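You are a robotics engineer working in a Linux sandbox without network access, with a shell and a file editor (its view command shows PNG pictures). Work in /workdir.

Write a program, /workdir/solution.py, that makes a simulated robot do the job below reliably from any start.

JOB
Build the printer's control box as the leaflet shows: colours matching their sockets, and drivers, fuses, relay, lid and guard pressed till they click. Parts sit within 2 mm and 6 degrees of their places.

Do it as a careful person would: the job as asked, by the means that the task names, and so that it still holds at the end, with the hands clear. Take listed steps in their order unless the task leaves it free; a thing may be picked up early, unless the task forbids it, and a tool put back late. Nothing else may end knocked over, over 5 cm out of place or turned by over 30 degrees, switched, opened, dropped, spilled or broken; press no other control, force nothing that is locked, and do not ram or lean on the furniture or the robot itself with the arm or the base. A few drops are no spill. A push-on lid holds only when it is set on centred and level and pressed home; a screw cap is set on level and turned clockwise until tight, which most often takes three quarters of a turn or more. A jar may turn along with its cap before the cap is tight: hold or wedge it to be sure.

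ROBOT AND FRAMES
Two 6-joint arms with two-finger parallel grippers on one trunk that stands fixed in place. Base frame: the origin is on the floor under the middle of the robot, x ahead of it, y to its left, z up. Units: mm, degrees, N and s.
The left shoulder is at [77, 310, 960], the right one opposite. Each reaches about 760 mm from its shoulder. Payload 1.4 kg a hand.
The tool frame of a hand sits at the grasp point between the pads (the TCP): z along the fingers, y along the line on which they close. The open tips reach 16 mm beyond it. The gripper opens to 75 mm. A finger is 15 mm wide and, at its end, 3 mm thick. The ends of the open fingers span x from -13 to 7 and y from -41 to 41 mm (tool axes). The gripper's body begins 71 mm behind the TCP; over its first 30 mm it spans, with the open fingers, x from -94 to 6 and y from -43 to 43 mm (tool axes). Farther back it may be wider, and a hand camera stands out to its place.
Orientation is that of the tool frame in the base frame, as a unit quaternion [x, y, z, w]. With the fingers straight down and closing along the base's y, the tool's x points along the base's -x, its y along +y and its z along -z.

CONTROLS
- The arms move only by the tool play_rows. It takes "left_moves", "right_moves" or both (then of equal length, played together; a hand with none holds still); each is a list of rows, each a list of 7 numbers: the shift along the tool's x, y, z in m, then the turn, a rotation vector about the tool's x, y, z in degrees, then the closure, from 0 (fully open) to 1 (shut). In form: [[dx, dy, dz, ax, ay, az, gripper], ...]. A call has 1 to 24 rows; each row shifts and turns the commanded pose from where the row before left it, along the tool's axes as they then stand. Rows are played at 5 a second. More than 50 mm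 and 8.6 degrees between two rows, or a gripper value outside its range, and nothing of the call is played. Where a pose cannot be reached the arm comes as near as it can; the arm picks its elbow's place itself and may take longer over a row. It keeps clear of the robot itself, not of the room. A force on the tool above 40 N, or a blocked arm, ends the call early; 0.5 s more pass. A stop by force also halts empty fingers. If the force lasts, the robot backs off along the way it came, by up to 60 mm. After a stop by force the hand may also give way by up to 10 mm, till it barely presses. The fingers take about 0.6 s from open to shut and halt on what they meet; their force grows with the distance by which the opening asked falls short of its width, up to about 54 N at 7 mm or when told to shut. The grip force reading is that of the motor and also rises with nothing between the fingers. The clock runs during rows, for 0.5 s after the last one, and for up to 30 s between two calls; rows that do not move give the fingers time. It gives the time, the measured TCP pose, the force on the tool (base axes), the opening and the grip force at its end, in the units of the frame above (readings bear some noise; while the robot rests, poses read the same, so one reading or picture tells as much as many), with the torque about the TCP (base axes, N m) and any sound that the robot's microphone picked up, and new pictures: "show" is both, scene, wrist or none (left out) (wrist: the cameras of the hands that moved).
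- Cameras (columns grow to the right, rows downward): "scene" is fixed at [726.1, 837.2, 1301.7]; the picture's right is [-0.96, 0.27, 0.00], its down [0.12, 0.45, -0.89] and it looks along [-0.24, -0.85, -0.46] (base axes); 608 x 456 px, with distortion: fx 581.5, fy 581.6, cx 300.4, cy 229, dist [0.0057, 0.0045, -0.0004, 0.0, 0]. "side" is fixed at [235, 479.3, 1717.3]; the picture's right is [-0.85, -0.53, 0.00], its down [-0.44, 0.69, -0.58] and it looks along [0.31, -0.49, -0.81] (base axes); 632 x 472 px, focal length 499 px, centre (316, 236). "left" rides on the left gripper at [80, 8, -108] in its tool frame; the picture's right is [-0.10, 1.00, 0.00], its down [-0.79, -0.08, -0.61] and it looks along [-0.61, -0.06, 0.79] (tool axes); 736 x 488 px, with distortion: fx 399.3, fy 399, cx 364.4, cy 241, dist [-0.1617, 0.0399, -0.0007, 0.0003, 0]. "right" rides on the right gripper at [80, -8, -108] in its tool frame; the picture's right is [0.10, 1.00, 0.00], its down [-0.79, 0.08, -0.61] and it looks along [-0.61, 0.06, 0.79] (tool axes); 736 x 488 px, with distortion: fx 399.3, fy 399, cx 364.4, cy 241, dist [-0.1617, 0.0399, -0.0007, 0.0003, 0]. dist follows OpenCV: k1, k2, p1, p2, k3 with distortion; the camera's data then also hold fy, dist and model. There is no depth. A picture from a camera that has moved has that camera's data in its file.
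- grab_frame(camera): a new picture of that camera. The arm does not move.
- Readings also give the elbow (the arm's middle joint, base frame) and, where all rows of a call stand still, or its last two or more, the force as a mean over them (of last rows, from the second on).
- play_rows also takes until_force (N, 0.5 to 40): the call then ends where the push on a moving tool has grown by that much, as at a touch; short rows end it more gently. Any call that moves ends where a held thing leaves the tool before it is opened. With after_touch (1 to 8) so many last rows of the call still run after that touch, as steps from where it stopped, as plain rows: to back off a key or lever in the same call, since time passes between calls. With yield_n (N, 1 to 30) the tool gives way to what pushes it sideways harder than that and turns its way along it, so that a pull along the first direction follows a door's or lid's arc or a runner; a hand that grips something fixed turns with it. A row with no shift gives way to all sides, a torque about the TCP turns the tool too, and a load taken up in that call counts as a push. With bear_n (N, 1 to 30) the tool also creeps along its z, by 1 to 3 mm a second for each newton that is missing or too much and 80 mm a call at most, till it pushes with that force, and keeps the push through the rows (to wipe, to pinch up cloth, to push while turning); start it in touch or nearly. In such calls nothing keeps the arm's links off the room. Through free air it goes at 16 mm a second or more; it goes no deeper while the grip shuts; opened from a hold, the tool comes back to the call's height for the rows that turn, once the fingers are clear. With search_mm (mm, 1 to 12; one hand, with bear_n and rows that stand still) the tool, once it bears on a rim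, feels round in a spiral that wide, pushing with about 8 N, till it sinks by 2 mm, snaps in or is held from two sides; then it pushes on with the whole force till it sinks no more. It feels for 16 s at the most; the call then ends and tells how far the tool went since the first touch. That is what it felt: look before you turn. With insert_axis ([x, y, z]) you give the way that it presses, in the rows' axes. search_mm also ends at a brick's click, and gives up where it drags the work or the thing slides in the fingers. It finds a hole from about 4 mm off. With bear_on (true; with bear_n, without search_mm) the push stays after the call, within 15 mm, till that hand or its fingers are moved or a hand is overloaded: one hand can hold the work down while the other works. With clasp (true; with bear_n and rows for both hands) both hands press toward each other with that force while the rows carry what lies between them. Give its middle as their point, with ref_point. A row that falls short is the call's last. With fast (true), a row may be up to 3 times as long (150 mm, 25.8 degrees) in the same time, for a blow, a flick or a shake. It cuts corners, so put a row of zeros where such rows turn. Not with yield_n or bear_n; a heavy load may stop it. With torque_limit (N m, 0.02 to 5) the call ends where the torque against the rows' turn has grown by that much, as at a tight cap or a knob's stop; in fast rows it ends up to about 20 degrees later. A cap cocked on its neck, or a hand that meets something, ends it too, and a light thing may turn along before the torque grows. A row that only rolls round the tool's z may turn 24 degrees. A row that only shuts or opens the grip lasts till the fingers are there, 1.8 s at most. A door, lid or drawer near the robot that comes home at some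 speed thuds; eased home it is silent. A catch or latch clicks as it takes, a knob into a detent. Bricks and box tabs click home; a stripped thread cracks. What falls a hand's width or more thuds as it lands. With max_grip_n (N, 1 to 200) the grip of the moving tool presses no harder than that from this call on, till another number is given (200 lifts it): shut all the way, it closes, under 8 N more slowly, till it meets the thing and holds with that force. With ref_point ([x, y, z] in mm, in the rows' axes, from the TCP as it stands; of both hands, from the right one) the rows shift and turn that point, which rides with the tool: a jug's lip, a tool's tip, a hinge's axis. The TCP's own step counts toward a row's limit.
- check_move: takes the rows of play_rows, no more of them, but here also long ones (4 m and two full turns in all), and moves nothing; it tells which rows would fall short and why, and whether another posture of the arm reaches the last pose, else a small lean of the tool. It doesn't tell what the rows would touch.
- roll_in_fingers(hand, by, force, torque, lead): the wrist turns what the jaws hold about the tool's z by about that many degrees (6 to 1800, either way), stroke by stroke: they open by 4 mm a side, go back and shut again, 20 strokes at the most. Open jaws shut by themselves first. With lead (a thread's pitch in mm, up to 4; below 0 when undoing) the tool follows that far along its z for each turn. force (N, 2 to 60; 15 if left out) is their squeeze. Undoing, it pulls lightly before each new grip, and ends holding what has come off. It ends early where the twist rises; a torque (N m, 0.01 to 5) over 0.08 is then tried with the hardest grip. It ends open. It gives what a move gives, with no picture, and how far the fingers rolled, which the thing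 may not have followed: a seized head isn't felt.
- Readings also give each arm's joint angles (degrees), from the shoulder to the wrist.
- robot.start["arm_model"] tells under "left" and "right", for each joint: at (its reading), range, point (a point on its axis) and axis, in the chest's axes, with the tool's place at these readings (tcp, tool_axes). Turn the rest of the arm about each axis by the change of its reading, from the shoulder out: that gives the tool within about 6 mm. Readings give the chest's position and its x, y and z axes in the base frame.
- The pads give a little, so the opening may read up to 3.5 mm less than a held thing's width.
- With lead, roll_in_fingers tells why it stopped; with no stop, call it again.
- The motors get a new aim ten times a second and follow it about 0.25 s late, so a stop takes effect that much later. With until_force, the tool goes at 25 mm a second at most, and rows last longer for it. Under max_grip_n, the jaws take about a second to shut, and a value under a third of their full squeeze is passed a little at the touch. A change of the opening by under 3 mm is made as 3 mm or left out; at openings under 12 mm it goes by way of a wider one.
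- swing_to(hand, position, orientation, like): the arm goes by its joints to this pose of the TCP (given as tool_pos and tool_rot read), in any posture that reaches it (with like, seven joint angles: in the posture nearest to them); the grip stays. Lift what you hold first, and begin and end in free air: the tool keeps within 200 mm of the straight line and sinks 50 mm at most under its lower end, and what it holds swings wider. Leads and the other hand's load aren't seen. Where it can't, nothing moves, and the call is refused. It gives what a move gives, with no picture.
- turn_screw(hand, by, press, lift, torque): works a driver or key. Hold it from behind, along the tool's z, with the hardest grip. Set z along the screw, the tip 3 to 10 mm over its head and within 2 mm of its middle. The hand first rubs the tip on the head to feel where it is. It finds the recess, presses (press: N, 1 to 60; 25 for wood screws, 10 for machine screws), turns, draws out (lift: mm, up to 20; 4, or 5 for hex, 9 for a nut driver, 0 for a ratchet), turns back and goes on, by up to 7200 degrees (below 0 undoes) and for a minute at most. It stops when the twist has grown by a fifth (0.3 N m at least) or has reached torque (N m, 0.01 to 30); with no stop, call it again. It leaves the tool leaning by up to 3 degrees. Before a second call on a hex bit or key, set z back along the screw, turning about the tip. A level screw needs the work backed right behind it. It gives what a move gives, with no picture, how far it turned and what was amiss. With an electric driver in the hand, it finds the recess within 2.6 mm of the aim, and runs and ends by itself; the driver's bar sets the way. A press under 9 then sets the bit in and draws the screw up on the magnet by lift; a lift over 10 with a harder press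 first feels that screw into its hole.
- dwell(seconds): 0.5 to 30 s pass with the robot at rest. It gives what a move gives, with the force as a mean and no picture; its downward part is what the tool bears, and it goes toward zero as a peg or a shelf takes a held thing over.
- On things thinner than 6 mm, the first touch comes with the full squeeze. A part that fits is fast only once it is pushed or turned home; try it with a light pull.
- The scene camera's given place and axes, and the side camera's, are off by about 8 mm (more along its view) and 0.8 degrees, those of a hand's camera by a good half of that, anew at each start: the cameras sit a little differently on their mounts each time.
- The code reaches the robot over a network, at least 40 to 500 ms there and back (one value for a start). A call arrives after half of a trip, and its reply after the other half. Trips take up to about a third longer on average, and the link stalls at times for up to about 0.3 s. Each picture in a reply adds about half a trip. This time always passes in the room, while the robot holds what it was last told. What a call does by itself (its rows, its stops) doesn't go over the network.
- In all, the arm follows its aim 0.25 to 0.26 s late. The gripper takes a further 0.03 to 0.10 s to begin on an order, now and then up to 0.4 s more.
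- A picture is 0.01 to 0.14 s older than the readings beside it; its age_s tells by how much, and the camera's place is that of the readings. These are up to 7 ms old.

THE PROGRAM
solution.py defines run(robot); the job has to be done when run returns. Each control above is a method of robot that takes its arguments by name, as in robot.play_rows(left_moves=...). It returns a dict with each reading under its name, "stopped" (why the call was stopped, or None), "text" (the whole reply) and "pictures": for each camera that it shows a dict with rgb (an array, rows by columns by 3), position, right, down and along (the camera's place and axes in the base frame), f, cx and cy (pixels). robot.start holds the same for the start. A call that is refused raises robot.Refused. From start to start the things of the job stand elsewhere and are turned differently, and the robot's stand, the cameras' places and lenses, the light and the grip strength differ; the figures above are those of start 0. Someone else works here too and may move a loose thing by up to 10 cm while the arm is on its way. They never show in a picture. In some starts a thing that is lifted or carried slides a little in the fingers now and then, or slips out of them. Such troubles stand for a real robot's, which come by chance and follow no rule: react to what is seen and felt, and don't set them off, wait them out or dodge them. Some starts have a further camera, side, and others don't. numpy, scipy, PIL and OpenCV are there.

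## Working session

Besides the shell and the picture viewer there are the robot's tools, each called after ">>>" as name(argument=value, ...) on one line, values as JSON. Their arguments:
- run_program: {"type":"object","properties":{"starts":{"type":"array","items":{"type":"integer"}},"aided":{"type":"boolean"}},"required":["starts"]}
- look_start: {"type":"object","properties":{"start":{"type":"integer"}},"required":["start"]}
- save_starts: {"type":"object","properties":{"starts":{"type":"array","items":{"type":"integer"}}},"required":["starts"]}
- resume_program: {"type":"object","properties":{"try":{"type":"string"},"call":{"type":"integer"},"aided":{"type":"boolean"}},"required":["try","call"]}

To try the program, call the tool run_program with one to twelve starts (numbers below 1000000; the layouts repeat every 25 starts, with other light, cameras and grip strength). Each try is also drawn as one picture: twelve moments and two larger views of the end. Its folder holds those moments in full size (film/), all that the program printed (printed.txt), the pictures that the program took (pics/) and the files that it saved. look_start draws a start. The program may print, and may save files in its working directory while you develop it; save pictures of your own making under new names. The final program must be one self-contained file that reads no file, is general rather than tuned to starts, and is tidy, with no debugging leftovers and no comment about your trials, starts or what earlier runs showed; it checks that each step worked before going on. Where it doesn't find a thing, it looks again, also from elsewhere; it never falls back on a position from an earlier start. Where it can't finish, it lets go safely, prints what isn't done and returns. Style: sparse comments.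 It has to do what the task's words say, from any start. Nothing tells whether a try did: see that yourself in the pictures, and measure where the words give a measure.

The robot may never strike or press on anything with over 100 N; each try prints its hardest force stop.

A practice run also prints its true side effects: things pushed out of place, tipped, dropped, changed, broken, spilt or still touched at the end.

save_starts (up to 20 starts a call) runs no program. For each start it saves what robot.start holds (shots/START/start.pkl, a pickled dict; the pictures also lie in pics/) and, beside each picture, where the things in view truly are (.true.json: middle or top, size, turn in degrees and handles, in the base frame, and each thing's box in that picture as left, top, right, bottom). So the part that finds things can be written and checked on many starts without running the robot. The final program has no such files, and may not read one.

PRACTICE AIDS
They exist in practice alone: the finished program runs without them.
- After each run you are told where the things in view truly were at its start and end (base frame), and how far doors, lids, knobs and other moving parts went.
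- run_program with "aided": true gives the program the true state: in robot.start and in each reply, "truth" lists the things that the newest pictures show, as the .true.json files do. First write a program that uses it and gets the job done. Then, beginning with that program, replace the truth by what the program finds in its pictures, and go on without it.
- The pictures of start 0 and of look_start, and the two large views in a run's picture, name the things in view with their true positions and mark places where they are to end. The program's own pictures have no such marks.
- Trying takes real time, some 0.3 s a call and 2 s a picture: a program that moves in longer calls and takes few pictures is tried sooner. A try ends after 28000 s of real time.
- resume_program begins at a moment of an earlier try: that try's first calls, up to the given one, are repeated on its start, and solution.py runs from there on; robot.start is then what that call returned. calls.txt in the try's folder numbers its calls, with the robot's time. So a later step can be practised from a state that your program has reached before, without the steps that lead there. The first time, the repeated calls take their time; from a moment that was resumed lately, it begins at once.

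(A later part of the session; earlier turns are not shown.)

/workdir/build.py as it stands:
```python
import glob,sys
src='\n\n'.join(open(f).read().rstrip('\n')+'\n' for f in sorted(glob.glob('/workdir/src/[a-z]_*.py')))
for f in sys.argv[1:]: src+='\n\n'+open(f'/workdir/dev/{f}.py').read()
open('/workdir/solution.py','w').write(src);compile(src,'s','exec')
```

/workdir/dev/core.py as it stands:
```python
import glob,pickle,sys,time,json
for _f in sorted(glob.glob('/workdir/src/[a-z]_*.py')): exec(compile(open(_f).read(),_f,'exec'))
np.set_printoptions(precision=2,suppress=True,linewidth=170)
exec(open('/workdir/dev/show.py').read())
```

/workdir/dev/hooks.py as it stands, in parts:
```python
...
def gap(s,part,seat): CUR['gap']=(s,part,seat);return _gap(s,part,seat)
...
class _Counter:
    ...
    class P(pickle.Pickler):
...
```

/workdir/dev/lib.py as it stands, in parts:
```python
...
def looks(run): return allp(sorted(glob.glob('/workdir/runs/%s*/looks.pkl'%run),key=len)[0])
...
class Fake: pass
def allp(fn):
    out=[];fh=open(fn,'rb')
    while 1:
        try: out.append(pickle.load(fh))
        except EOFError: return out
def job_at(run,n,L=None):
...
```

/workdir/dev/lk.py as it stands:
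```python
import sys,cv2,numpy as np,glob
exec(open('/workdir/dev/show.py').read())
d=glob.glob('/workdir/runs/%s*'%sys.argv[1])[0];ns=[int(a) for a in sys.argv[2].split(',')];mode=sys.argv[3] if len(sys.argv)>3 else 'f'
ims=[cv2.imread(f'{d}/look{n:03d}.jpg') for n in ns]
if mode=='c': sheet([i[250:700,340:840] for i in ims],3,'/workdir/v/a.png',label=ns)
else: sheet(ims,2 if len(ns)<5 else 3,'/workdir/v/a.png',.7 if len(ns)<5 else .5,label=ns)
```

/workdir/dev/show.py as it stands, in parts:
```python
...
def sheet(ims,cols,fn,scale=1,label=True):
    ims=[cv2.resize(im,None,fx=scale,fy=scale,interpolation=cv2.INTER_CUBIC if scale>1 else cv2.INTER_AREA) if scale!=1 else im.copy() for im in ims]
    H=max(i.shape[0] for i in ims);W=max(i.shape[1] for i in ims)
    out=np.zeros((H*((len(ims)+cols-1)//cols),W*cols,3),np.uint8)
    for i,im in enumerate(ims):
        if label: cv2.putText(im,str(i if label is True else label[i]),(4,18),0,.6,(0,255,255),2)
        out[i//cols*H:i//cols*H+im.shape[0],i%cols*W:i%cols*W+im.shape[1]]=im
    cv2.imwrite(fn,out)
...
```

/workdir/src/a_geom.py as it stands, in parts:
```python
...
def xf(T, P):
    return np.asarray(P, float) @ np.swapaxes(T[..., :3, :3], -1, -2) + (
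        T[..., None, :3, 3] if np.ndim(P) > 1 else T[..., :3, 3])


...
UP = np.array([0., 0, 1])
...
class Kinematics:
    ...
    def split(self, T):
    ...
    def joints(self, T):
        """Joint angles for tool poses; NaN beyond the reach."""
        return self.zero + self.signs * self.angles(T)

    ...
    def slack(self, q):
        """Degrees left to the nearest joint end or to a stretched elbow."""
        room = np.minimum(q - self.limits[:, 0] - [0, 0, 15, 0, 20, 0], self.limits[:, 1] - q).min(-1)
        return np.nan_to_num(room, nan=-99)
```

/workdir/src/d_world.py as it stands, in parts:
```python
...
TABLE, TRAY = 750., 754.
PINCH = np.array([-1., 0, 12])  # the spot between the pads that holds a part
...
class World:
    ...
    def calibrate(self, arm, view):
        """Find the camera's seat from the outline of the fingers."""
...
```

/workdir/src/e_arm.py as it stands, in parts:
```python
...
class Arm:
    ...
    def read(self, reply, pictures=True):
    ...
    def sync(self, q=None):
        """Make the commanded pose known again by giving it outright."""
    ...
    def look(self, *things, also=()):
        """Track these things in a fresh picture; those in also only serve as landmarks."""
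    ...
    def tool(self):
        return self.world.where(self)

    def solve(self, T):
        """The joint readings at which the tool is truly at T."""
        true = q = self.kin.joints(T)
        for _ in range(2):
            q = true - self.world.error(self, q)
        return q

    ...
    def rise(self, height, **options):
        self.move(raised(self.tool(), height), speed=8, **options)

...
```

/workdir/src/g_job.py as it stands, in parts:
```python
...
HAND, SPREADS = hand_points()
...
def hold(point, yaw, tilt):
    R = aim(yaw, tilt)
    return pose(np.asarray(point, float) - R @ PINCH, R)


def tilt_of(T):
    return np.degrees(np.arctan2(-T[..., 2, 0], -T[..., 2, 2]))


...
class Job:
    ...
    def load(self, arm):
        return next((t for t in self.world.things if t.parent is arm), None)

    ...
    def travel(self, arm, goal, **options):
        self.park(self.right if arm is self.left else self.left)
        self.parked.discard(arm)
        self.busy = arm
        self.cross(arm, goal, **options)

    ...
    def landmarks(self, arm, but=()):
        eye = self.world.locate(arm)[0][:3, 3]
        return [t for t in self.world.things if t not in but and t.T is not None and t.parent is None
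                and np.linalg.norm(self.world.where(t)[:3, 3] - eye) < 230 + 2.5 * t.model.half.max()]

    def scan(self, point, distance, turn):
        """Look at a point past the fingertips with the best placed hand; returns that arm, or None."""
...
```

```bash
cd /workdir && cat > dev/t25.py <<'EOF'
exec(open('/workdir/dev/lib.py').read())
run=sys.argv[1];n=int(sys.argv[2]);name=sys.argv[3];cnt=int(sys.argv[4]);L=looks(run);N=allp(f'/workdir/runs/{run}/nudges.pkl')
j,a,v=job_at(run,n,L);w=j.world;d=next(t for t in w.things if t.name==name)
i=int(np.argmin([np.abs(x[1]-a.q).max() for x in N]));print(i,j.gap(d,d.seat)[:3,3],a.q)
for nm,q,dq,got,drag,f,k in N[i:i+cnt]:
    a.q=q+got;print(k,j.gap(d,d.seat)[:3,3],dq,got,f)
EOF
python dev/t25.py 017_start6 82 'driver 3' 16; rm -f v/a.png; python dev/lk.py 017_start6 82,83,86,87,88,90 c
```

```text
61 [ 1.32  2.64 18.3 ] [46.65 51.58 68.45 59.12 91.96 45.85]
1 [-0.61  0.2   5.9 ] [ 0.    1.08  0.   -0.28 -0.17 -0.15] [-0.05  1.65 -0.11 -0.33 -0.19 -0.03] [ 0.4 -0.5 -0.6]
2 [-0.86  0.19  5.98] [ 0.   -0.48  0.    0.1   0.   -0.18] [ 0.01  0.04 -0.1   0.14  0.08  0.01] [ 0.4  0.9 -0.9]
3 [-0.9   0.09  6.1 ] [ 0.   -0.47  0.    0.   -0.12 -0.46] [-0.01 -0.1   0.17 -0.15 -0.08 -0.24] [ 0.8  0.1 -0.4]
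4 [-0.78  0.01  6.19] [ 0.   -0.46  0.    0.    0.   -0.1 ] [ 0.03  0.02 -0.06  0.04  0.   -0.2 ] [ 0.1  0.1 -0.1]
5 [-0.68  0.02  6.19] [ 0.   -0.45  0.    0.    0.    0.  ] [ 0.01  0.02 -0.03  0.02 -0.    0.01] [-0.6  0.5 -1.1]
6 [-0.8   0.22  6.29] [ 0.   -0.45  0.    0.    0.   -0.06] [-0.02  0.02 -0.07  0.04  0.   -0.13] [-0.1 -0.1 -0.5]
7 [-1.23  0.78  6.82] [ 0.   -0.44  0.    0.09  0.    0.32] [-0.14 -0.14  0.14 -0.08 -0.08  0.2 ] [-0.1  0.7 -0.5]
8 [-1.35  1.03  6.96] [ 0.   -0.37  0.    0.    0.   -0.07] [ 0.01 -0.07  0.09 -0.1   0.08 -0.1 ] [-1.1  0.6 -1.4]
9 [-0.66  0.48  7.26] [ 0.   -0.35  0.    0.   -0.12 -0.12] [ 0.11 -0.   -0.07  0.07 -0.   -0.  ] [ 1.1 -0.1 -1.4]
10 [-0.34  0.41  7.46] [ 0.   -0.31  0.    0.    0.    0.08] [ 0.03  0.02 -0.09  0.07 -0.    0.03] [ 0.8 -1.1 -1.3]
11 [-0.34  0.41  7.46] [ 0.   -0.29  0.    0.    0.    0.  ] [0. 0. 0. 0. 0. 0.] [-2.   1.6 -0.6]
12 [-0.34  0.41  7.56] [ 0.   -0.29  0.    0.    0.    0.  ] [ 0.   -0.01 -0.01  0.02  0.    0.  ] [-2.2  2.2 -0.8]
13 [-0.46  0.5   7.66] [ 0.   -0.28  0.    0.    0.    0.  ] [-0.02 -0.01 -0.01  0.02  0.   -0.02] [-3.   0.7 -1.2]
14 [-0.46  0.5   7.66] [ 0.   -0.26  0.    0.    0.    0.  ] [0. 0. 0. 0. 0. 0.] [-2.5  2.3 -0.7]
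1 [-0.23  0.31  7.96] [ 0.   -0.45  0.    0.    0.   -0.12] [-0.01 -0.08  0.12 -0.13  0.04 -0.01] [-1.   1.1 -1. ]
2 [-0.32  0.21  7.96] [ 0.   -0.44  0.    0.    0.   -0.08] [ 0.01 -0.02  0.04 -0.02  0.   -0.11] [ 1.1 -1.5  0. ]
```

View /workdir/v/a.png

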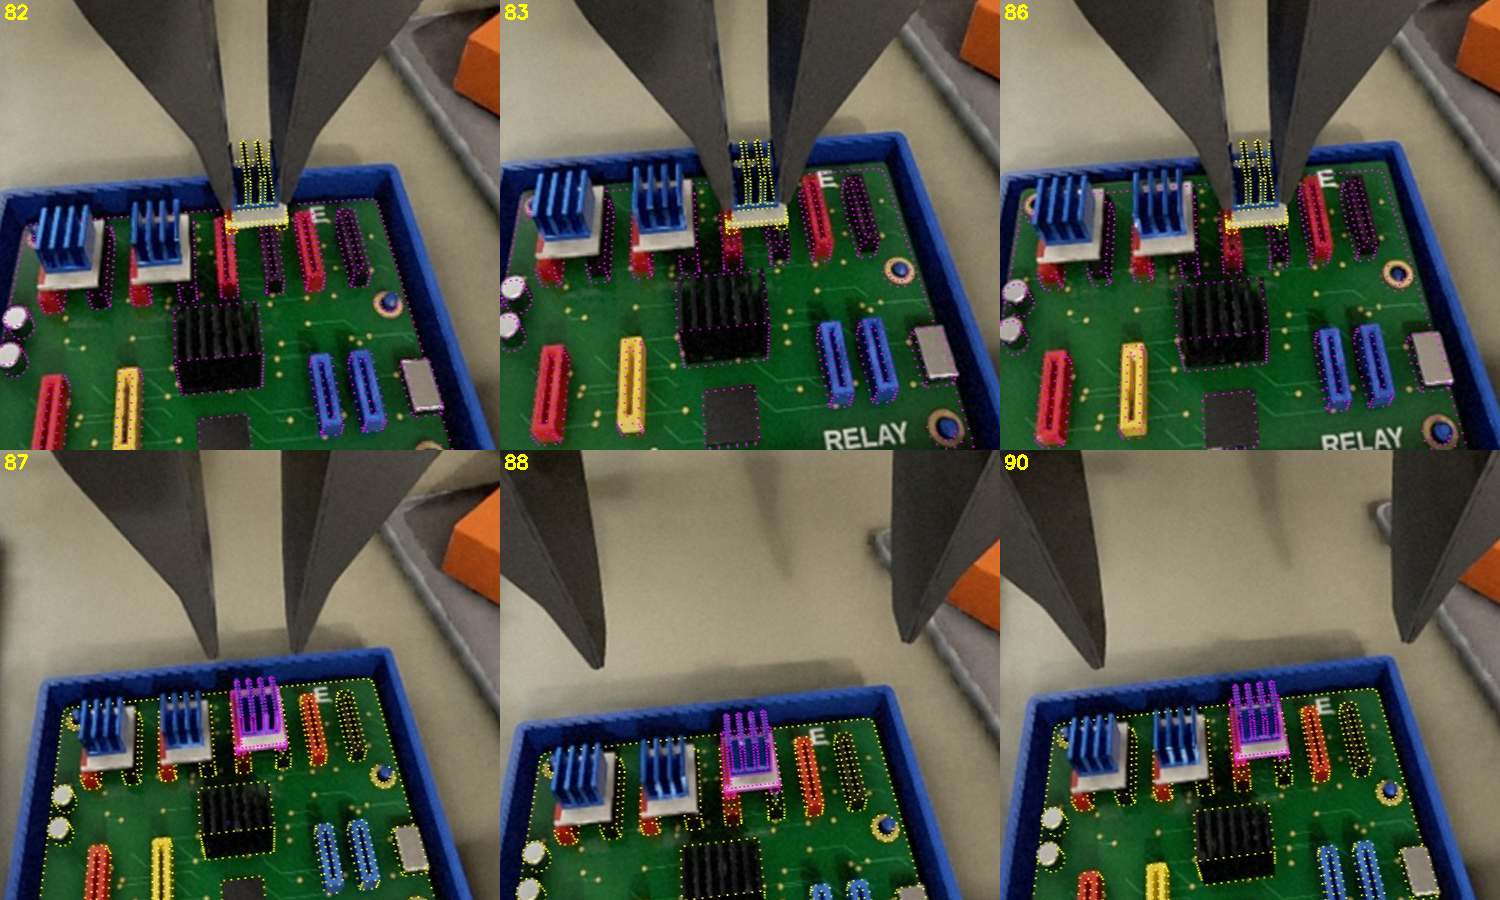

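```bash
cd /workdir && sed -n '/SEARCHED/,$p' runs/017_start14/log.txt | grep -v "look\|  + \|press \(3\|7\|11\) " | cut -c1-130; grep "ident\|tray" runs/017_start14/log.txt | cut -c1-120
```

```text
 289.8 SEARCHED 288s cpu 77
 289.8 PLAN case right w 3.0 tilt 6 6 [36. 60. 60. 55. 93. 63.] [ 49.  38. 101.  34.  85. -32.] to [360. -30. 750.] yaw -98 up 1.0
 319.9   creep True 6
 324.6  took case 2.6 [ 0.25 -0.26  0.54 -0.33 -0.24  0.05]
 340.4   creep True 3
 342.2   sink  [-1.43 -1.76  3.31]
 348.1  set case [ 1.7  -1.21 -2.44 -0.13  0.04 -0.05]
 348.1 PLAN board left w 20 tilt 6 6 [20. 40. 96. 39. 93. 30.] [46. 50. 77. 49. 95. 42.] to [359. -32. 759.] yaw -98 up 1.00 cpu 0
 374.2   creep True 5
 379.1  took board 19.2 [ 0.03  0.41  0.65  0.25 -0.03 -0.25]
 393.0   creep True 4
 396.7   creep True 2
 397.4  lined board (0, 0) [ 0.83  0.68  9.12 -0.32 -0.27 -0.04]
 399.3   sink [-0.32 -0.28  5.57] [-0.28  0.62  0.5 ]
 400.9   press 1.5 4.64 [-0.46 -0.36] [0.29 0.12 0.93]
 402.4   press 2.5 0.40 [-0.98 -1.  ] [-0.15  0.51  2.4 ]
 408.4 HOME board [-0.22 -0.65  0.45  0.45  0.02  0.01]
 408.4 PLAN driver 1 left w 12 tilt 7 6 [ 5. 39. 97. 37. 92. 15.] [40. 49. 77. 49. 94. 36.] to [385.   2. 764.] yaw -97 up 1.00 cp
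 427.2   creep True 5
 431.8  took driver 1 10.7 [ 0.14 -0.63  0.06 -0.25 -0.31 -0.27]
 449.5   creep True 7
 452.8   creep True 1
 453.6  lined driver 1 (0, 0) [ 0.87  0.95  9.71 -0.55 -0.27 -0.2 ]
 456.6   sink [-0.2  -0.12  6.79] [-1.49  1.17  1.06]
 462.8   press 15 2.33 [-1.44 -0.84] [ 0.07 -1.1  15.76]
 464.4    >> ['heard: snap']
 464.4   press 18 -0.45 [-1.54 -0.91] [ 0.09 -0.3  19.4 ]
 470.1 HOME driver 1 [-0.02  0.    0.02 -0.04 -0.11  0.09]
 470.1 PLAN driver 2 left w 12 tilt 6 6 [  8.  29. 115.  30.  92.  17.] [42. 52. 70. 52. 94. 39.] to [382. -22. 764.] yaw -97 up 1
 486.3   creep True 3
 490.8  took driver 2 11.1 [ 0.12  0.64  0.12 -0.04 -0.29 -0.26]
 512.7   creep True 10
 525.7   creep True 8
 526.5  lined driver 2 (0, 0) [ 0.72  0.73  9.65 -1.04  0.15 -0.16]
 529.7   sink [-0.39  0.21  6.56] [-2.06  1.74  0.84]
 536.0   press 15 2.19 [-1.57 -0.6 ] [ 0.19 -0.91 15.48]
 537.5    >> ['heard: snap']
 537.5   press 18 -0.80 [-1.7  -0.73] [ 0.17 -0.42 19.53]
 543.4 HOME driver 2 [ 0.08 -0.1  -0.04 -0.01 -0.07  0.04]
 543.4 PLAN driver 3 left w 12 tilt 6 6 [-0. 39. 98. 38. 92. 10.] [45. 56. 63. 56. 95. 41.] to [378. -46. 764.] yaw -98 up 1.00 cp
 556.8   creep True 1
 561.3  took driver 3 10.7 [-0.16 -0.29 -0.35 -0.09  0.44  0.19]
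 579.9   creep True 7
 600.0   creep False 14
 620.5   creep False 14
 640.9   creep False 14
 641.7  lined driver 3 (0, 0) [ 0.86  2.19 10.85 -3.48  1.19  0.11]
 643.6   sink [-0.57  0.74  7.43] [-2.64  2.89  1.35]
 649.9   press 15 4.20 [-1.35  1.09] [ 1.57 -1.75 18.79]
 651.4   press 18 3.96 [-1.55  0.97] [-0.63 -0.08 20.7 ]
 653.0   press 21 3.32 [-1.62  0.5 ] [-0.56 -0.47 22.59]
 654.6    >> ['heard: snap']
 654.6   press 24 -1.76 [-2.68 -1.65] [-0.01 -1.2  24.55]
 660.8 HOME driver 3 [-0.09  0.    0.01 -0.06 -0.09  0.06]
 660.8 PLAN driver 4 left w 12 tilt 12 4 [  1.  24. 124.  21.  93.  11.] [47. 68. 41. 70. 95. 43.] to [375. -69. 764.] yaw -98 up 
 674.8   creep True 1
 679.3  took driver 4 11.1 [-0.02  0.37  0.44  0.37 -0.17 -0.27]
 711.6   creep False 14
 733.2   creep False 14
 753.7   creep False 14
 774.2   creep False 14
 775.0  lined driver 4 (0, 0) [ 0.25  0.48 10.17 -8.1  -0.08 -0.02]
 777.0   sink [-0.02  0.57  8.55] [ 0.48 -0.19  0.93]
 781.6    >> ['heard: snap']
 787.5 HOME driver 4 [-0.46  0.24  0.11 -0.16 -0.37  0.11]
 787.5 PLAN red fuse left w 6.3 tilt 6 6 [ -7.  28. 118.  29.  92.   3.] [42. 42. 90. 43. 94. 39.] to [344.  10. 763.] yaw 83 up 1
 800.6   creep True 0
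 805.3  took red fuse 5.2 [-0.16 -0.95 -0.4   0.43  0.07 -0.68]
 829.5   creep True 10
 851.1   creep False 14
 872.9   creep False 14
 894.4   creep False 14
 895.1  lined red fuse (0, 0) [-0.73 -1.38 10.54  0.24  2.98  0.31]
 898.5   sink [-0.29 -1.02  7.55] [-0.07  0.13  1.24]
 904.7   press 15 4.21 [1.54 0.12] [-0.23 -0.36 16.65]
 906.3    >> ['heard: snap']
 906.3   press 18 -0.05 [1.65 0.33] [ 0.1  -0.98 18.01]
 912.0 HOME red fuse [ 0.   -0.    0.02 -0.06  0.    0.01]
 912.0 PLAN yellow fuse left w 6.3 tilt 6 7 [-7. 39. 99. 37. 92.  3.] [45. 43. 88. 44. 96. 42.] to [342.  -6. 765.] yaw 84 up 1.00
 937.4   creep True 9
 942.1  took yellow fuse 5.5 [ 0.84 -1.41 -0.71 -0.83 -2.92 -0.89]
 955.5   creep True 2
 956.3  lined yellow fuse (0, 0) [-1.3  -1.55 11.12  0.16  0.79 -0.59]
 959.6   sink [ 0.34 -0.1   6.6 ] [-1.38  0.82  1.01]
 965.9   press 15 2.02 [2.19 0.29] [ 0.09 -0.72 16.3 ]
 967.5    >> ['heard: snap']
 967.5   press 18 -0.82 [2.52 0.2 ] [-1.35  0.43 18.93]
 973.4 HOME yellow fuse [ 0.   -0.08  0.06 -0.02  0.03  0.06]
 973.4 PLAN relay None 2 cpu 0.0
 973.4 PLAN relay None 5712 cpu 0.0
  10.8   tray [413. 238. 750.] 100
  17.0   ident board [417. 171. 765.] lead 390 0.61 c0.64 n914 s1 yaw -81 up [-0. -0.  1.] cpu 2.3
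  31.6   ident case [414. -39. 764.] lead 8 0.71 c0.98 n423 s2 yaw 155 up [-0. -0.  1.] cpu 2.5
  46.3   ident driver 1 [447. 258. 765.] lead 62 0.59 c0.77 n209 s1 yaw -84 up [-0.  0.  1.] cpu 5.3
  56.2   ident driver 2 [382. 251. 765.] lead 39 0.57 c0.76 n208 s0 yaw -84 up [-0.  0.  1.] cpu 5.0
  65.9   ident driver 3 [442. 301. 765.] lead 35 0.62 c0.79 n184 s1 yaw -83 up [-0. -0.  1.] cpu 5.3
  84.3   ident driver 4 [378. 293. 765.] lead 30 0.59 c0.79 n181 s1 yaw -84 up [-0.  0.  1.] cpu 5.5
  96.0   ident red fuse [563. 472. 764.] None 0.54 c0.64 n63 s3  cpu 1.9
 102.2   ident red fuse [563. 473. 764.] None 0.52 c0.68 n60 s1  cpu 2.4
 109.9   ident yellow fuse [435. 349. 764.] lead 16 0.89 c0.85 n51 s1 yaw 96 up [0. 0. 1.] cpu 1.8
 126.6   tray [ 414. -327.  750.] 92
 138.3   ident lid [ 417. -239.  782.] lead 197 0.83 c0.91 n377 s2 yaw 21 up [ 0. -0.  1.] cpu 1.4
 144.4   ident fan [ 384. -442.  758.] lead 61 0.65 c1.00 n179 s0 yaw 79 up [-0. -0.  1.] cpu 0.6
 148.7   ident guard [ 392. -350.  757.] lead 144 0.93 c1.00 n334 s1 yaw 34 up [-0. -0.  1.] cpu 0.6
 171.0   ident red fuse [565. 467. 764.] None 0.45 c0.64 n65 s3  cpu 1.8
 175.7   ident red fuse [563. 468. 764.] None 0.44 c0.68 n59 s1  cpu 2.2
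 198.9   ident relay [ 539. -524.  765.] lead 14 0.59 c0.84 n137 s1 yaw 79 up [-0. -0. -1.] cpu 2.7
 210.7   ident red fuse [ 486. -556.  764.] None 0.36 c0.49 n62 s0  cpu 1.9
 256.1   ident red fuse [563. 466. 764.] None 0.41 c0.64 n64 s1  cpu 2.1
 261.3   ident red fuse [563. 466. 764.] None 0.45 c0.70 n64 s3  cpu 2.4
 289.8   ident red fuse [371. 336. 764.] lead 9 0.75 c0.82 n52 s0 yaw 96 up [ 0. -0.  1.] cpu 2.1
```

```bash
cd /workdir && for s in 4 6; do sed '/PLAN/,$d' runs/017_start$s/log.txt | cut -c1-110 | sed 's/ up \[.*\]//' | awk '/look/{printf "%s%s ",substr($2,5),$3;next}{print}'; done
```

```text
000l   10.9   tray [526. 277. 750.] 96
001l   17.4   ident board [521. 205. 765.] lead 346 0.58 c0.60 n881 s0 yaw -85 cpu 2.3
002r 003l   46.8   tray [ 514. -287.  750.] 91
  46.8   ident case [599.   6. 764.] lead 4 0.57 c0.98 n405 s6 yaw 172 cpu 2.5
004l   54.3   ident case [613.   2. 760.] None 0.56 c0.98 n380 s1  cpu 2.6
005l   62.0   ident case [590.   3. 764.] None 0.31 c0.75 n404 s58  cpu 2.7
006l   71.1   ident driver 1 [491. 338. 765.] lead 27 0.60 c0.64 n185 s1 yaw -87 cpu 5.4
007l   80.2   ident driver 2 [494. 295. 765.] lead 24 0.58 c0.78 n178 s0 yaw -85 cpu 5.5
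008l   89.5   ident driver 3 [555. 343. 765.] lead 33 0.64 c0.67 n185 s0 yaw -86 cpu 5.0
009l   98.2   ident driver 4 [558. 301. 765.] lead 28 0.63 c0.72 n185 s0 yaw -87 cpu 5.4
010l  107.7   ident red fuse [486. 386. 764.] lead 0 0.71 c0.82 n50 s0 yaw 93 cpu 1.9
011l  113.3   ident red fuse [484. 386. 764.] lead 4 0.78 c0.81 n50 s0 yaw 94 cpu 2.3
012l  120.4   ident red fuse [484. 386. 764.] lead 28 0.67 c0.88 n67 s1 yaw 94 cpu 2.3
013l  127.5   ident fan [651. 342. 758.] None 0.33 c1.00 n173 s0  cpu 0.6
014l  131.8   ident fan [652. 341. 758.] None 0.34 c1.00 n167 s1  cpu 0.3
015r 016l 017r  170.3   ident lid [ 494. -210.  782.] lead 210 0.80 c0.92 n373 s1 yaw 92 cpu 1.3
018r 019r 020r  193.5   ident fan [ 457. -399.  758.] lead 78 0.77 c1.00 n201 s3 yaw 16 cpu 0.6
021r 022r  204.1   ident case [593. -11. 764.] lead 9 0.73 c0.90 n401 s5 yaw 171 cpu 2.3
023l  219.1   ident yellow fuse [550. 387. 764.] lead 17 0.85 c0.85 n52 s0 yaw 93 cpu 1.7
024r  231.5   ident relay [ 613. -352.  765.] lead 29 0.68 c0.97 n116 s2 yaw -67 cpu 2.8
025r  238.1   ident guard [ 539. -325.  757.] lead 131 0.94 c1.00 n324 s0 yaw 1 cpu 0.7
 238.1 SEARCHED 236s cpu 64
000l   10.7   tray [375. 198. 750.] 97
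001l   17.1   ident board [379. 139. 765.] lead 425 0.74 c0.67 n893 s6 yaw -86 cpu 2.2
002r   31.7   ident case [405. -56. 764.] lead 6 0.73 c0.98 n433 s1 yaw -90 cpu 2.3
003r   38.7   ident case [409. -51. 762.] lead 9 0.73 c0.97 n415 s1 yaw -90 cpu 2.8
004l   53.6   ident driver 1 [425. 221. 765.] lead 31 0.62 c0.78 n245 s0 yaw -90 cpu 4.7
005l   62.5   ident driver 2 [426. 264. 765.] lead 26 0.70 c0.74 n181 s0 yaw -90 cpu 5.0
006l   74.0   ident driver 3 [609. 553. 765.] None 0.42 c0.32 n213 s1  cpu 5.1
007l 008l 009l   93.2   ident yellow fuse [425. 311. 764.] lead 10 0.84 c0.78 n49 s0 yaw 89 cpu 1.8
010l  101.4   ident relay [585. 541. 765.] None 0.31 c0.15 n134 s0  cpu 3.0
011l 012l  116.5   tray [ 359. -309.  750.] 92
013r  128.0   ident lid [ 361. -235.  782.] lead 201 0.83 c0.92 n381 s1 yaw 31 cpu 1.4
014r  134.7   ident driver 3 [ 469. -519.  765.] None 0.29 c0.27 n227 s2  cpu 4.7
015r  142.6   ident driver 3 [ 470. -519.  765.] None 0.28 c0.39 n209 s6  cpu 5.6
016r  151.4   ident relay [ 470. -519.  765.] lead 28 0.66 c0.92 n141 s1 yaw 97 cpu 2.5
017r  158.5   ident guard [ 350. -345.  757.] lead 146 0.94 c1.00 n334 s0 yaw 36 cpu 0.6
018r 019l  173.7   ident driver 3 [678. 571. 765.] None 0.40 c0.37 n212 s2  cpu 3.9
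020l  180.7   ident driver 3 [678. 573. 765.] None 0.42 c0.28 n143 s2  cpu 4.7
021l  189.8   ident red fuse [699. 344. 764.] None 0.31 c0.50 n61 s0  cpu 1.7
022l 023l 024l 025r 026r 027l 028r 029l  249.3   ident driver 3 [362. 217. 765.] lead 38 0.61 c0.78 n244 s0 yaw -90 cpu 5.3
030l 031l 032r 033l  286.8   ident driver 4 [674. 567. 765.] None 0.57 c0.23 n133 s4  cpu 4.2
034l  294.1   ident driver 4 [676. 570. 765.] None 0.39 c0.37 n211 s5  cpu 5.1
035r 036r  312.0   ident fan [ 322. -441.  758.] lead 76 0.73 c1.00 n187 s0 yaw 58 cpu 0.6
037r  325.8    >> ["left hand out of reach, approached as far as the arm can: row 7 (row 7: the arm would meet the 
 326.7 TROUBLE the left arm was stopped: out of reach
038l 039l  336.2   ident driver 4 [364. 259. 765.] lead 25 0.68 c0.79 n183 s0 yaw -90 cpu 4.9
040l  346.1   ident red fuse [693. 338. 764.] None 0.40 c0.58 n72 s0  cpu 1.7
041l  351.0   ident red fuse [673. 335. 764.] None 0.34 c0.56 n57 s1  cpu 2.2
042l 043l  361.7   ident red fuse [363. 307. 764.] lead 13 0.81 c0.82 n49 s0 yaw 89 cpu 1.8
 361.7 SEARCHED 33s cpu 12
```

```bash
cd /workdir && cat > dev/x7.py <<'EOF'
def run(robot):
    j=Job(robot);w=j.world;a=j.right
    for b in j.arms:
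        w.calibrate(b,b.view);w.calibrate(b,b.view);b.sync()
    tr=aid(j,robot.start['truth'])
    for p in((420,-250),(420,-100),(500,-40)): j.scan(np.r_[p,TABLE],300,0)
    for tilt in(6,-25,-33,-41,-49,40,48,56,64):
        p=np.array([310,-85,TABLE]) if tilt<30 else np.array([440,-60,TABLE])
        yaw=45 if tilt<30 else 60
        goal=hold(p+UP*(18+max(0,abs(tilt-10)-36)*1.6),yaw,tilt)
        if a.kin.slack(a.solve(goal))<1: print(tilt,'far');continue
        try:
            j.travel(a,goal,show=True,closure=1-19/75);a.look(also=j.landmarks(a))
            down=np.r_[-.002*a.kin.tool(a.cmd)[2,:3],0,0,0,a.closure].tolist()
            for _ in range(3):
                r=robot.play_rows(right_moves=[down]*20,until_force=3,show='both');a.read(r)
                if tilt==6: print(r['stopped'],[l for l in r['text'].split('\n') if not l.startswith(('left_','right_','chest','truth'))])
                if r['stopped']: break
            T=a.tool();P=xf(T,HAND+SPREADS*19);k=P[:,2].argmin()
            print(tilt,'tilt %.1f pinch %.1f tip %.1f model %.1f'%(tilt_of(T),xf(T,PINCH)[2]-TABLE,xf(T,[[5,0,16],[-5,0,16]])[:,2].min()-TABLE,P[k,2]-TABLE),HAND[k],a.force)
            cv2.imwrite('sc%d.jpg'%tilt,r['pictures']['scene']['rgb'][...,::-1])
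            a.sync();a.rise(40)
        except Trouble as e: print(tilt,e)
EOF
python build.py show hooks aid x7
```

```text
(no output)
```

>>> run_program(starts=[12], aided=true)

```text
start 12: the program crashed; ended at 11 s after 4 calls; force stops 0; side effects: none; picture: runs/018_start12/film.png
truly, at the start (base frame, mm): controller case middle [526.0, -32.0, 761.0], turned 159.0 degrees; main board middle [412.0, 206.0, 765.0], turned -96.0 degrees; case fan middle [435.0, -322.0, 759.0], turned -110.0 degrees; stepper driver middle [390.0, 348.0, 765.0], turned -96.0 degrees; stepper driver middle [386.0, 307.0, 765.0], turned -96.0 degrees; stepper driver middle [455.0, 342.0, 765.0], turned -96.0 degrees; stepper driver middle [451.0, 300.0, 765.0], turned -96.0 degrees; blade fuse middle [395.0, 396.0, 764.0], turned -96.0 degrees; blade fuse middle [460.0, 390.0, 764.0], turned -96.0 degrees; relay middle [472.0, -422.0, 762.0], turned -6.0 degrees; case lid middle [417.0, -209.0, 781.0], turned -88.0 degrees; fan guard middle [396.0, -421.0, 758.0], turned -169.0 degrees; lid tray middle [416.0, -287.0, 754.0], turned -88.0 degrees; board tray middle [414.0, 284.0, 755.0], turned -96.0 degrees; battery cell middle [560.0, 490.0, 759.0], turned 0.0 degrees; battery cell middle [570.0, 525.0, 759.0], turned 0.0 degrees
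truly, at the end (base frame, mm): controller case middle [526.0, -32.0, 761.0], turned 159.0 degrees; main board middle [412.0, 206.0, 765.0], turned -96.0 degrees; case fan middle [435.0, -322.0, 759.0], turned -110.0 degrees; stepper driver middle [390.0, 348.0, 765.0], turned -96.0 degrees; stepper driver middle [386.0, 307.0, 765.0], turned -96.0 degrees; stepper driver middle [455.0, 342.0, 765.0], turned -96.0 degrees; stepper driver middle [451.0, 300.0, 765.0], turned -96.0 degrees; blade fuse middle [395.0, 396.0, 764.0], turned -96.0 degrees; blade fuse middle [460.0, 390.0, 764.0], turned -96.0 degrees; relay middle [472.0, -422.0, 762.0], turned -6.0 degrees; case lid middle [417.0, -209.0, 781.0], turned -88.0 degrees; fan guard middle [396.0, -421.0, 758.0], turned -169.0 degrees; lid tray middle [416.0, -287.0, 754.0], turned -88.0 degrees; board tray middle [414.0, 284.0, 755.0], turned -96.0 degrees; soldering iron middle [675.0, -240.0, 789.0], turned -90.0 degrees; iron rest middle [650.0, -240.0, 774.0], turned -90.0 degrees
truly, parts that move: brass insert slides from 0 (shut) to 3 (open) mm: 0 at the start, 0 to 0 on the way, 0 at the end
Traceback (most recent call last):
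  File "solution.py", line 1879, in run
    for p in((420,-250),(420,-100),(500,-40)): j.scan(np.r_[p,TABLE],300,0)
                                               ~~~~~~^^^^^^^^^^^^^^^^^^^^^^
  File "solution.py", line 1318, in scan
    arm.look(also=self.landmarks(arm))
    ~~~~~~~~^^^^^^^^^^^^^^^^^^^^^^^^^^
  File "solution.py", line 1785, in look
    with open('looks.pkl','ab') as fh: pickle.dump(dict(n=n,hand=self.name,q=self.q,width=self.width,pic=CUR.get('pic'+self.name),x=w.x.copy(),P=w.P.astype('f4'),call=getattr(self.robot,'n',0),cam=w.locate(self)[0],tool=self.tool(),things={t.name:(w.where(t),getattr(t.parent,'name',None)) for t in w.things if w.known(t)}),fh)
                                       ~~~~~~~~~~~^^^^^^^^^^^^^^^^^^^^^^^^^^^^^^^^^^^^^^^^^^^^^^^^^^^^^^^^^^^^^^^^^^^^^^^^^^^^^^^^^^^^^^^^^^^^^^^^^^^^^^^^^^^^^^^^^^^^^^^^^^^^^^^^^^^^^^^^^^^^^^^^^^^^^^^^^^^^^^^^^^^^^^^^^^^^^^^^^^^^^^^^^^^^^^^^^^^^^^^^^^^^^^^^^^^^^^^^^^^^^^^^^^^^^^^^^^^^^^^^^^^^^^^^^^^^^^^^^^^^^^^^^^^^^^^^^^^^^
AttributeError: Can't get local object 'Robot.__getattr__.<locals>.call'
```

```bash
cd /workdir && sed -i "s/call=getattr(self.robot,'n',0)/call=self.robot.__dict__.get('n',0)/" dev/hooks.py && python build.py show hooks aid x7
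```

```text
(no output)
```

>>> run_program(starts=[12], aided=true)

```text
start 12: the program ran to its end; ended at 109 s after 35 calls; force stops 0; side effects: none; picture: runs/019_start12/film.png
truly, at the start (base frame, mm): controller case middle [526.0, -32.0, 761.0], turned 159.0 degrees; main board middle [412.0, 206.0, 765.0], turned -96.0 degrees; case fan middle [435.0, -322.0, 759.0], turned -110.0 degrees; stepper driver middle [390.0, 348.0, 765.0], turned -96.0 degrees; stepper driver middle [386.0, 307.0, 765.0], turned -96.0 degrees; stepper driver middle [455.0, 342.0, 765.0], turned -96.0 degrees; stepper driver middle [451.0, 300.0, 765.0], turned -96.0 degrees; blade fuse middle [395.0, 396.0, 764.0], turned -96.0 degrees; blade fuse middle [460.0, 390.0, 764.0], turned -96.0 degrees; relay middle [472.0, -422.0, 762.0], turned -6.0 degrees; case lid middle [417.0, -209.0, 781.0], turned -88.0 degrees; fan guard middle [396.0, -421.0, 758.0], turned -169.0 degrees; lid tray middle [416.0, -287.0, 754.0], turned -88.0 degrees; board tray middle [414.0, 284.0, 755.0], turned -96.0 degrees; battery cell middle [560.0, 490.0, 759.0], turned 0.0 degrees; battery cell middle [570.0, 525.0, 759.0], turned 0.0 degrees
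truly, at the end (base frame, mm): controller case middle [526.0, -32.0, 761.0], turned 159.0 degrees; main board middle [412.0, 206.0, 765.0], turned -96.0 degrees; case fan middle [435.0, -322.0, 759.0], turned -110.0 degrees; stepper driver middle [390.0, 348.0, 765.0], turned -96.0 degrees; stepper driver middle [386.0, 307.0, 765.0], turned -96.0 degrees; stepper driver middle [455.0, 342.0, 765.0], turned -96.0 degrees; stepper driver middle [451.0, 300.0, 765.0], turned -96.0 degrees; blade fuse middle [395.0, 396.0, 764.0], turned -96.0 degrees; blade fuse middle [460.0, 390.0, 764.0], turned -96.0 degrees; relay middle [472.0, -422.0, 762.0], turned -3.0 degrees; case lid middle [439.0, -201.0, 781.0], turned -90.0 degrees; fan guard middle [396.0, -420.0, 758.0], turned -169.0 degrees; lid tray middle [416.0, -286.0, 754.0], turned -88.0 degrees; soldering iron cord middle [656.0, -178.0, 756.0]; soldering iron middle [675.0, -240.0, 789.0], turned -90.0 degrees; board tray middle [414.0, 284.0, 755.0], turned -96.0 degrees
truly, parts that move: brass insert slides from 0 (shut) to 3 (open) mm: 0 at the start, 0 to 0 on the way, 0 at the end
stopped in row 12 (right hand): the force on the tool changed by as much as was asked; the commanded pose now lies on the row's line, as far along as the tool got ['time: 30.7', "right joints allow a turn about the tool's z of: [120.0, -120.0]", "stopped in row 12 (right hand): the force on the tool changed by as much as was asked; the commanded pose now lies on the row's line, as far along as the tool got"]
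6 tilt 6.5 pinch 6.6 tip 1.9 model 1.9 [ 5.   2.8 16. ] [0.6 0.3 1.9]
-25 tilt -23.7 pinch 10.0 tip 4.7 model 4.6 [-5.   2.8 16. ] [0.9 0.  0.9]
-33 tilt -31.0 pinch 23.9 tip 18.4 model 17.5 [-88. -24. -33.] [-0.5 -0.1  0.2]
-33 the right arm was stopped: out of reach
-41 far
-49 far
40 tilt 39.3 pinch 22.6 tip 15.7 model 15.6 [ 5.  -2.8 16. ] [-2.5 -2.4  4.6]
48 tilt 47.1 pinch 20.4 tip 13.3 model 13.3 [ 5.   2.8 16. ] [ 0.4 -0.2  3.4]
56 tilt 55.4 pinch 40.7 tip 33.5 model 20.9 [ 97. -32. -95.] [-2.6 -1.2  6.8]
64 tilt 65.7 pinch 66.6 tip 59.5 model 20.2 [ 97.  32. -95.] [-2.6 -0.7  7.7]
```

```bash
cd /workdir && rm -f v/a.png; python - <<'EOF'
import cv2,numpy as np
exec(open('/workdir/dev/show.py').read())
d='runs/019_start12';ts=(6,-25,-33,40,48,64)
sheet([cv2.imread(f'{d}/sc{n}.jpg')[40:380,130:560] for n in ts],3,'v/a.png',1.35,label=ts)
EOF
```

```text
(no output)
```

View /workdir/v/a.png

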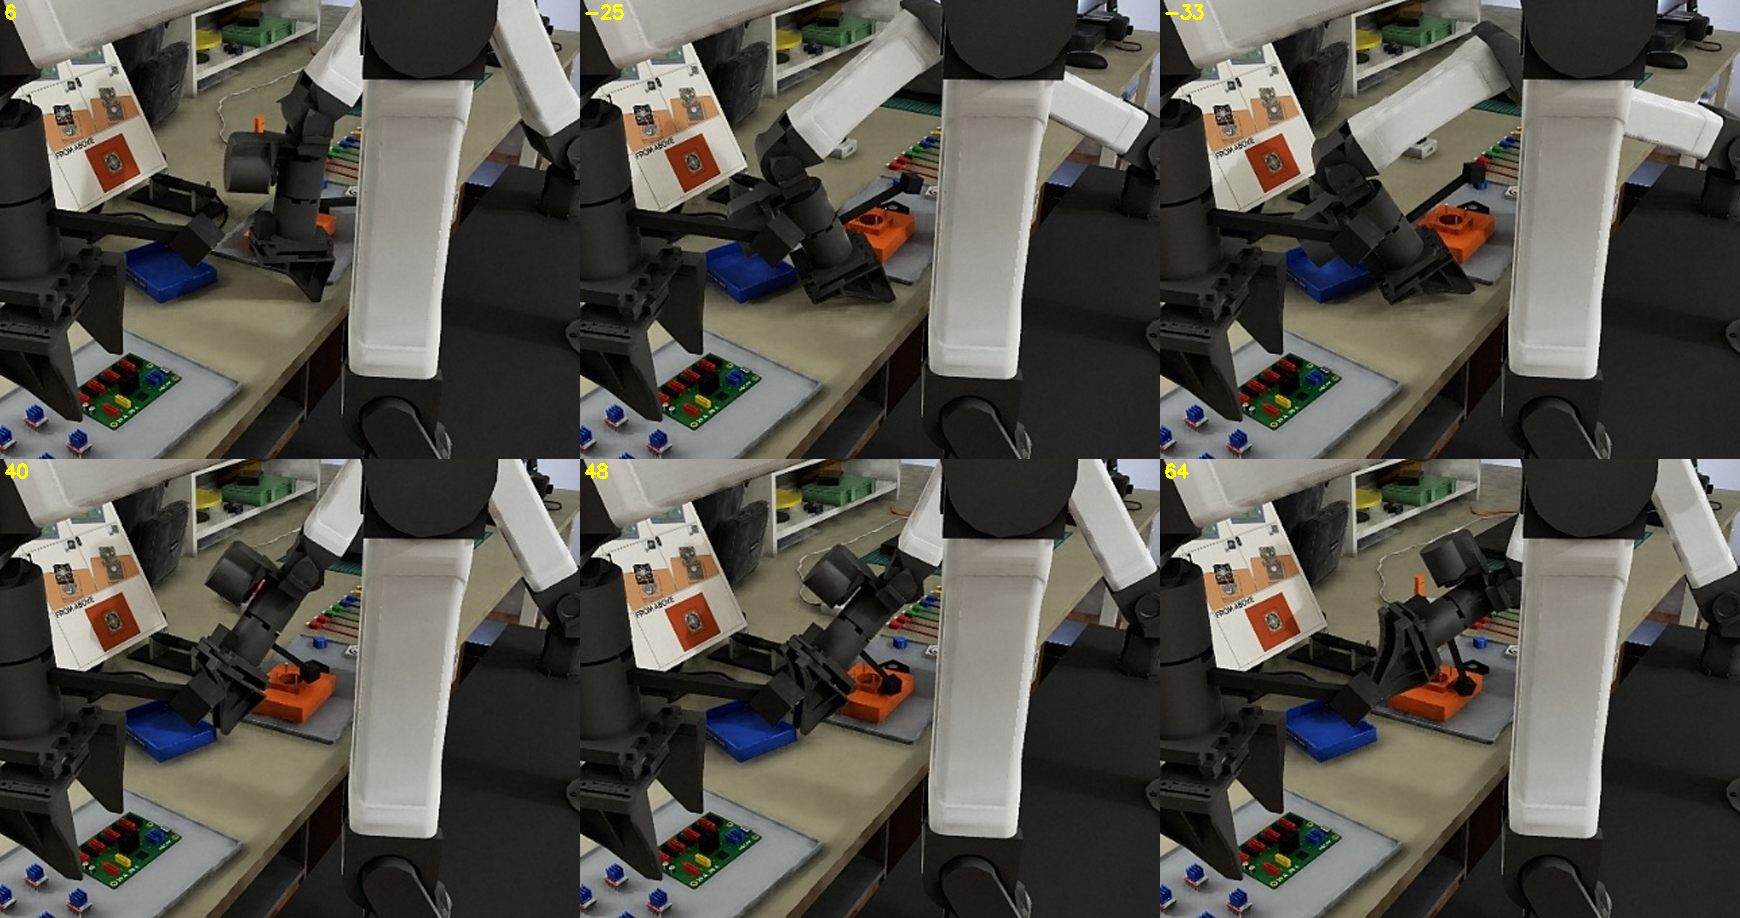

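```bash
cd /workdir && grep ">>" runs/019_start12/log.txt | grep -i reach | cut -c1-330; cat > dev/t26.py <<'EOF'
exec(open('/workdir/dev/lib.py').read())
r=Fake();r.start=pickle.load(open('/workdir/shots/12/start.pkl','rb'));j=Job(r);a=j.right;print(a.kin.limits.T,a.kin.links,a.kin.stub,a.kin.wrist,a.kin.shoulder,a.kin.base)
tilts=np.arange(-60,75)
for d in(220,260,300,340,380,420,460,500,550):
    out=[]
    for yaw in(0,30,60,90,110):
        ok=a.kin.slack(a.kin.joints(hold((77+d,-310,765),yaw,tilts)))>4
        out.append('%4d..%3d'%(tilts[ok].min(),tilts[ok].max()) if ok.any() else ' '*9)
    print(d,' | '.join(out))
print(a.kin.joints(hold((310,-85,765),45,-33)))
EOF
python dev/t26.py
```

```text
  58.9    >> ['right hand out of reach, approached as far as the arm can: row 5 (row 5: joint 4 at its end (1 is at the shoulder); short by 8.0 mm and 0.0 degrees)']
[[-148.  -88.    2.  -88.    2. -118.]
 [ 173.  118.  175.   88.  178.  118.]] (np.float64(263.984296313789), np.float64(252.26402976803865)) (-0.0011236000924392808-74.05059883403563j) [ -44.     -0.01 -166.26] (20.03221169571064+40.89999999999998j) [  60.04 -299.91  919.2 ]
220  -48.. 37 |  -52.. 46 |  -60.. 65 |  -60.. 37 |  -60.. 14
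260  -40.. 46 |  -45.. 65 |  -59.. 64 |  -60.. 40 |  -60.. 15
300  -33.. 59 |  -37.. 69 |  -52.. 64 |  -60.. 43 |  -60.. 16
340  -26.. 63 |  -30.. 71 |  -44.. 64 |  -60.. 46 |  -60.. 16
380  -18.. 66 |  -22.. 74 |  -36.. 65 |  -60.. 48 |  -60.. 17
420  -11.. 70 |  -14.. 74 |  -25.. 65 |  -60.. 51 |  -60.. 17
460   -2.. 74 |   -4.. 74 |  -13.. 66 |  -51.. 53 |  -60.. 18
500    7.. 74 |    6.. 74 |    4.. 67 |  -25.. 37 |  -60.. 17
550   18.. 74 |   19.. 74 |   27.. 67 |           |  -60..-20
[41.94 70.58 55.22 87.16 91.67 -2.58]
```

```bash
cd /workdir && grep -n "driver 4\|red fuse" runs/017_start14/log.txt | grep look | sed -n '/^[0-9]*: *\(6[89]\|7\|8\)/p' | cut -c1-110 | awk '{print $2,$3,$5,$6,$7}' | tr '\n' ';'; echo; python - <<'EOF'
exec(open('/workdir/dev/lib.py').read())
N=allp('/workdir/runs/017_start14/nudges.pkl')
idx=[i for i,n in enumerate(N) if n[6]==14]
for i in (idx[3],idx[8]):
    print(N[i][1])
    for nm,q,dq,got,drag,f,k in N[i-13:i-2]: print(k,dq,got,f)
EOF
```

```text
685.6 look085 driver 4 0.70,s0;689.7 look086 driver 4 0.63,s0;712.4 look087 driver 4 0.62,s0;734.0 look088 driver 4 0.52,s0/0.50,s0/0.50,s0;754.4 look089 driver 4 0.61,s0;775.0 look090 driver 4 0.60,s0;787.5 look091 board 0.55,s0 n442;;794.7 look092 red fuse 0.74,s0;797.8 look093 red fuse 0.81,s0;800.6 look094 red fuse 0.72,s1;805.3 look095 red fuse 0.73,s1;810.3 look096 red fuse 0.58,s0/0.63,s0;815.1 look097 red fuse 0.51,s0/0.54,s0/0.57,s0;830.2 look098 red fuse 0.67,s0;851.9 look099 red fuse 0.65,s0;873.7 look100 red fuse 0.63,s0;895.1 look101 red fuse 0.64,s0;
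[46.3  73.49 28.89 78.8  93.83 42.45]
1 [ 0.    0.73  0.   -0.53 -0.8   0.  ] [-0.22  2.26 -2.35  0.44 -0.65  0.08] [-0.3 -0.7  0. ]
2 [ 0.   -0.44  0.28  0.33 -0.29 -0.49] [-0.15  0.16 -1.22  1.52 -0.32 -0.47] [-0.1  0.9  0.2]
3 [ 0.    0.29 -0.27  0.    0.    0.08] [-0.01  0.28 -1.08  0.31 -0.   -0.02] [-3.6  2.2 -0.3]
4 [0.   0.27 0.29 0.   0.   0.  ] [ 0.    1.13 -2.02  1.3   0.08  0.02] [ 2.2 -2.1  0.1]
5 [ 0.    0.18  0.27  0.   -0.09  0.  ] [-0.01  0.58 -0.71  0.61 -0.32 -0.11] [-2.9  1.8  0.1]
6 [0.   0.1  0.   0.   0.19 0.  ] [-0.03  0.92 -3.66  1.93 -0.01 -0.05] [0.4 0.1 1.4]
7 [0.   0.76 0.51 0.   0.18 0.  ] [ 0.01  1.   -2.07  1.16  0.08  0.01] [-1.8  2.9  0.1]
8 [0.   0.74 0.63 0.   0.11 0.  ] [-0.01  2.22 -5.73  2.94  0.08  0.08] [-0.9  1.2  2. ]
9 [ 0.    1.08  1.18  0.    0.   -0.21] [-0.05  2.04  0.41  0.54 -0.22 -0.28] [ 1.4 -1.1 -0.5]
10 [ 0.   -0.38 -0.32  0.    0.11  0.16] [-0.02 -1.41  1.98 -0.97  0.07  0.32] [ 0.3 -2.2  0.3]
11 [ 0.    0.12 -0.49  0.    0.   -0.1 ] [ 0.   -1.27  3.67 -2.48  0.08  0.  ] [ 2.2 -3.3  0.3]
[41.84 38.94 93.   41.58 93.02 39.62]
1 [ 0.   0.   0.   0.   0.  -0.2] [-0.07 -0.06  0.06 -0.02 -0.01 -0.1 ] [ 1.4 -0.5  0.5]
2 [ 0.    0.    0.    0.   -0.13 -0.11] [ 0.01  0.04 -0.09  0.13 -0.08 -0.09] [ 0.5 -0.9 -0.3]
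3 [0.   0.   0.   0.   0.   0.22] [-0.01 -0.01  0.02 -0.    0.02  0.33] [ 0.  -0.4  0.5]
4 [0.   0.   0.   0.   0.   0.01] [-0.03  0.04 -0.08  0.03 -0.   -0.03] [ 1.  -0.6  0.7]
5 [ 0.    0.    0.    0.   -0.11 -0.27] [ 0.01 -0.05  0.09 -0.13 -0.1  -0.33] [ 0.7 -0.7  0.1]
6 [ 0.    0.    0.    0.    0.   -0.02] [-0.04  0.06 -0.1   0.12 -0.08 -0.03] [ 0.2 -0.7 -0.8]
7 [0.   0.   0.   0.   0.   0.01] [ 0.   -0.01 -0.01  0.02  0.    0.  ] [ 0.  -0.4  0. ]
8 [0.   0.   0.   0.   0.   0.03] [-0.02  0.01 -0.01  0.01  0.    0.1 ] [ 0.5 -1.3  0. ]
9 [0.   0.   0.   0.   0.   0.02] [-0.04 -0.06  0.08 -0.1  -0.09 -0.04] [-0.3 -0.3 -0.9]
10 [0.   0.   0.   0.   0.   0.01] [-0.02  0.01  0.01 -0.02 -0.   -0.02] [-0.7  0.4 -0.1]
11 [ 0.    0.    0.    0.   -0.09 -0.15] [ 0.04 -0.02 -0.01  0.03 -0.02 -0.31] [ 0.6 -0.5 -0.7]
```

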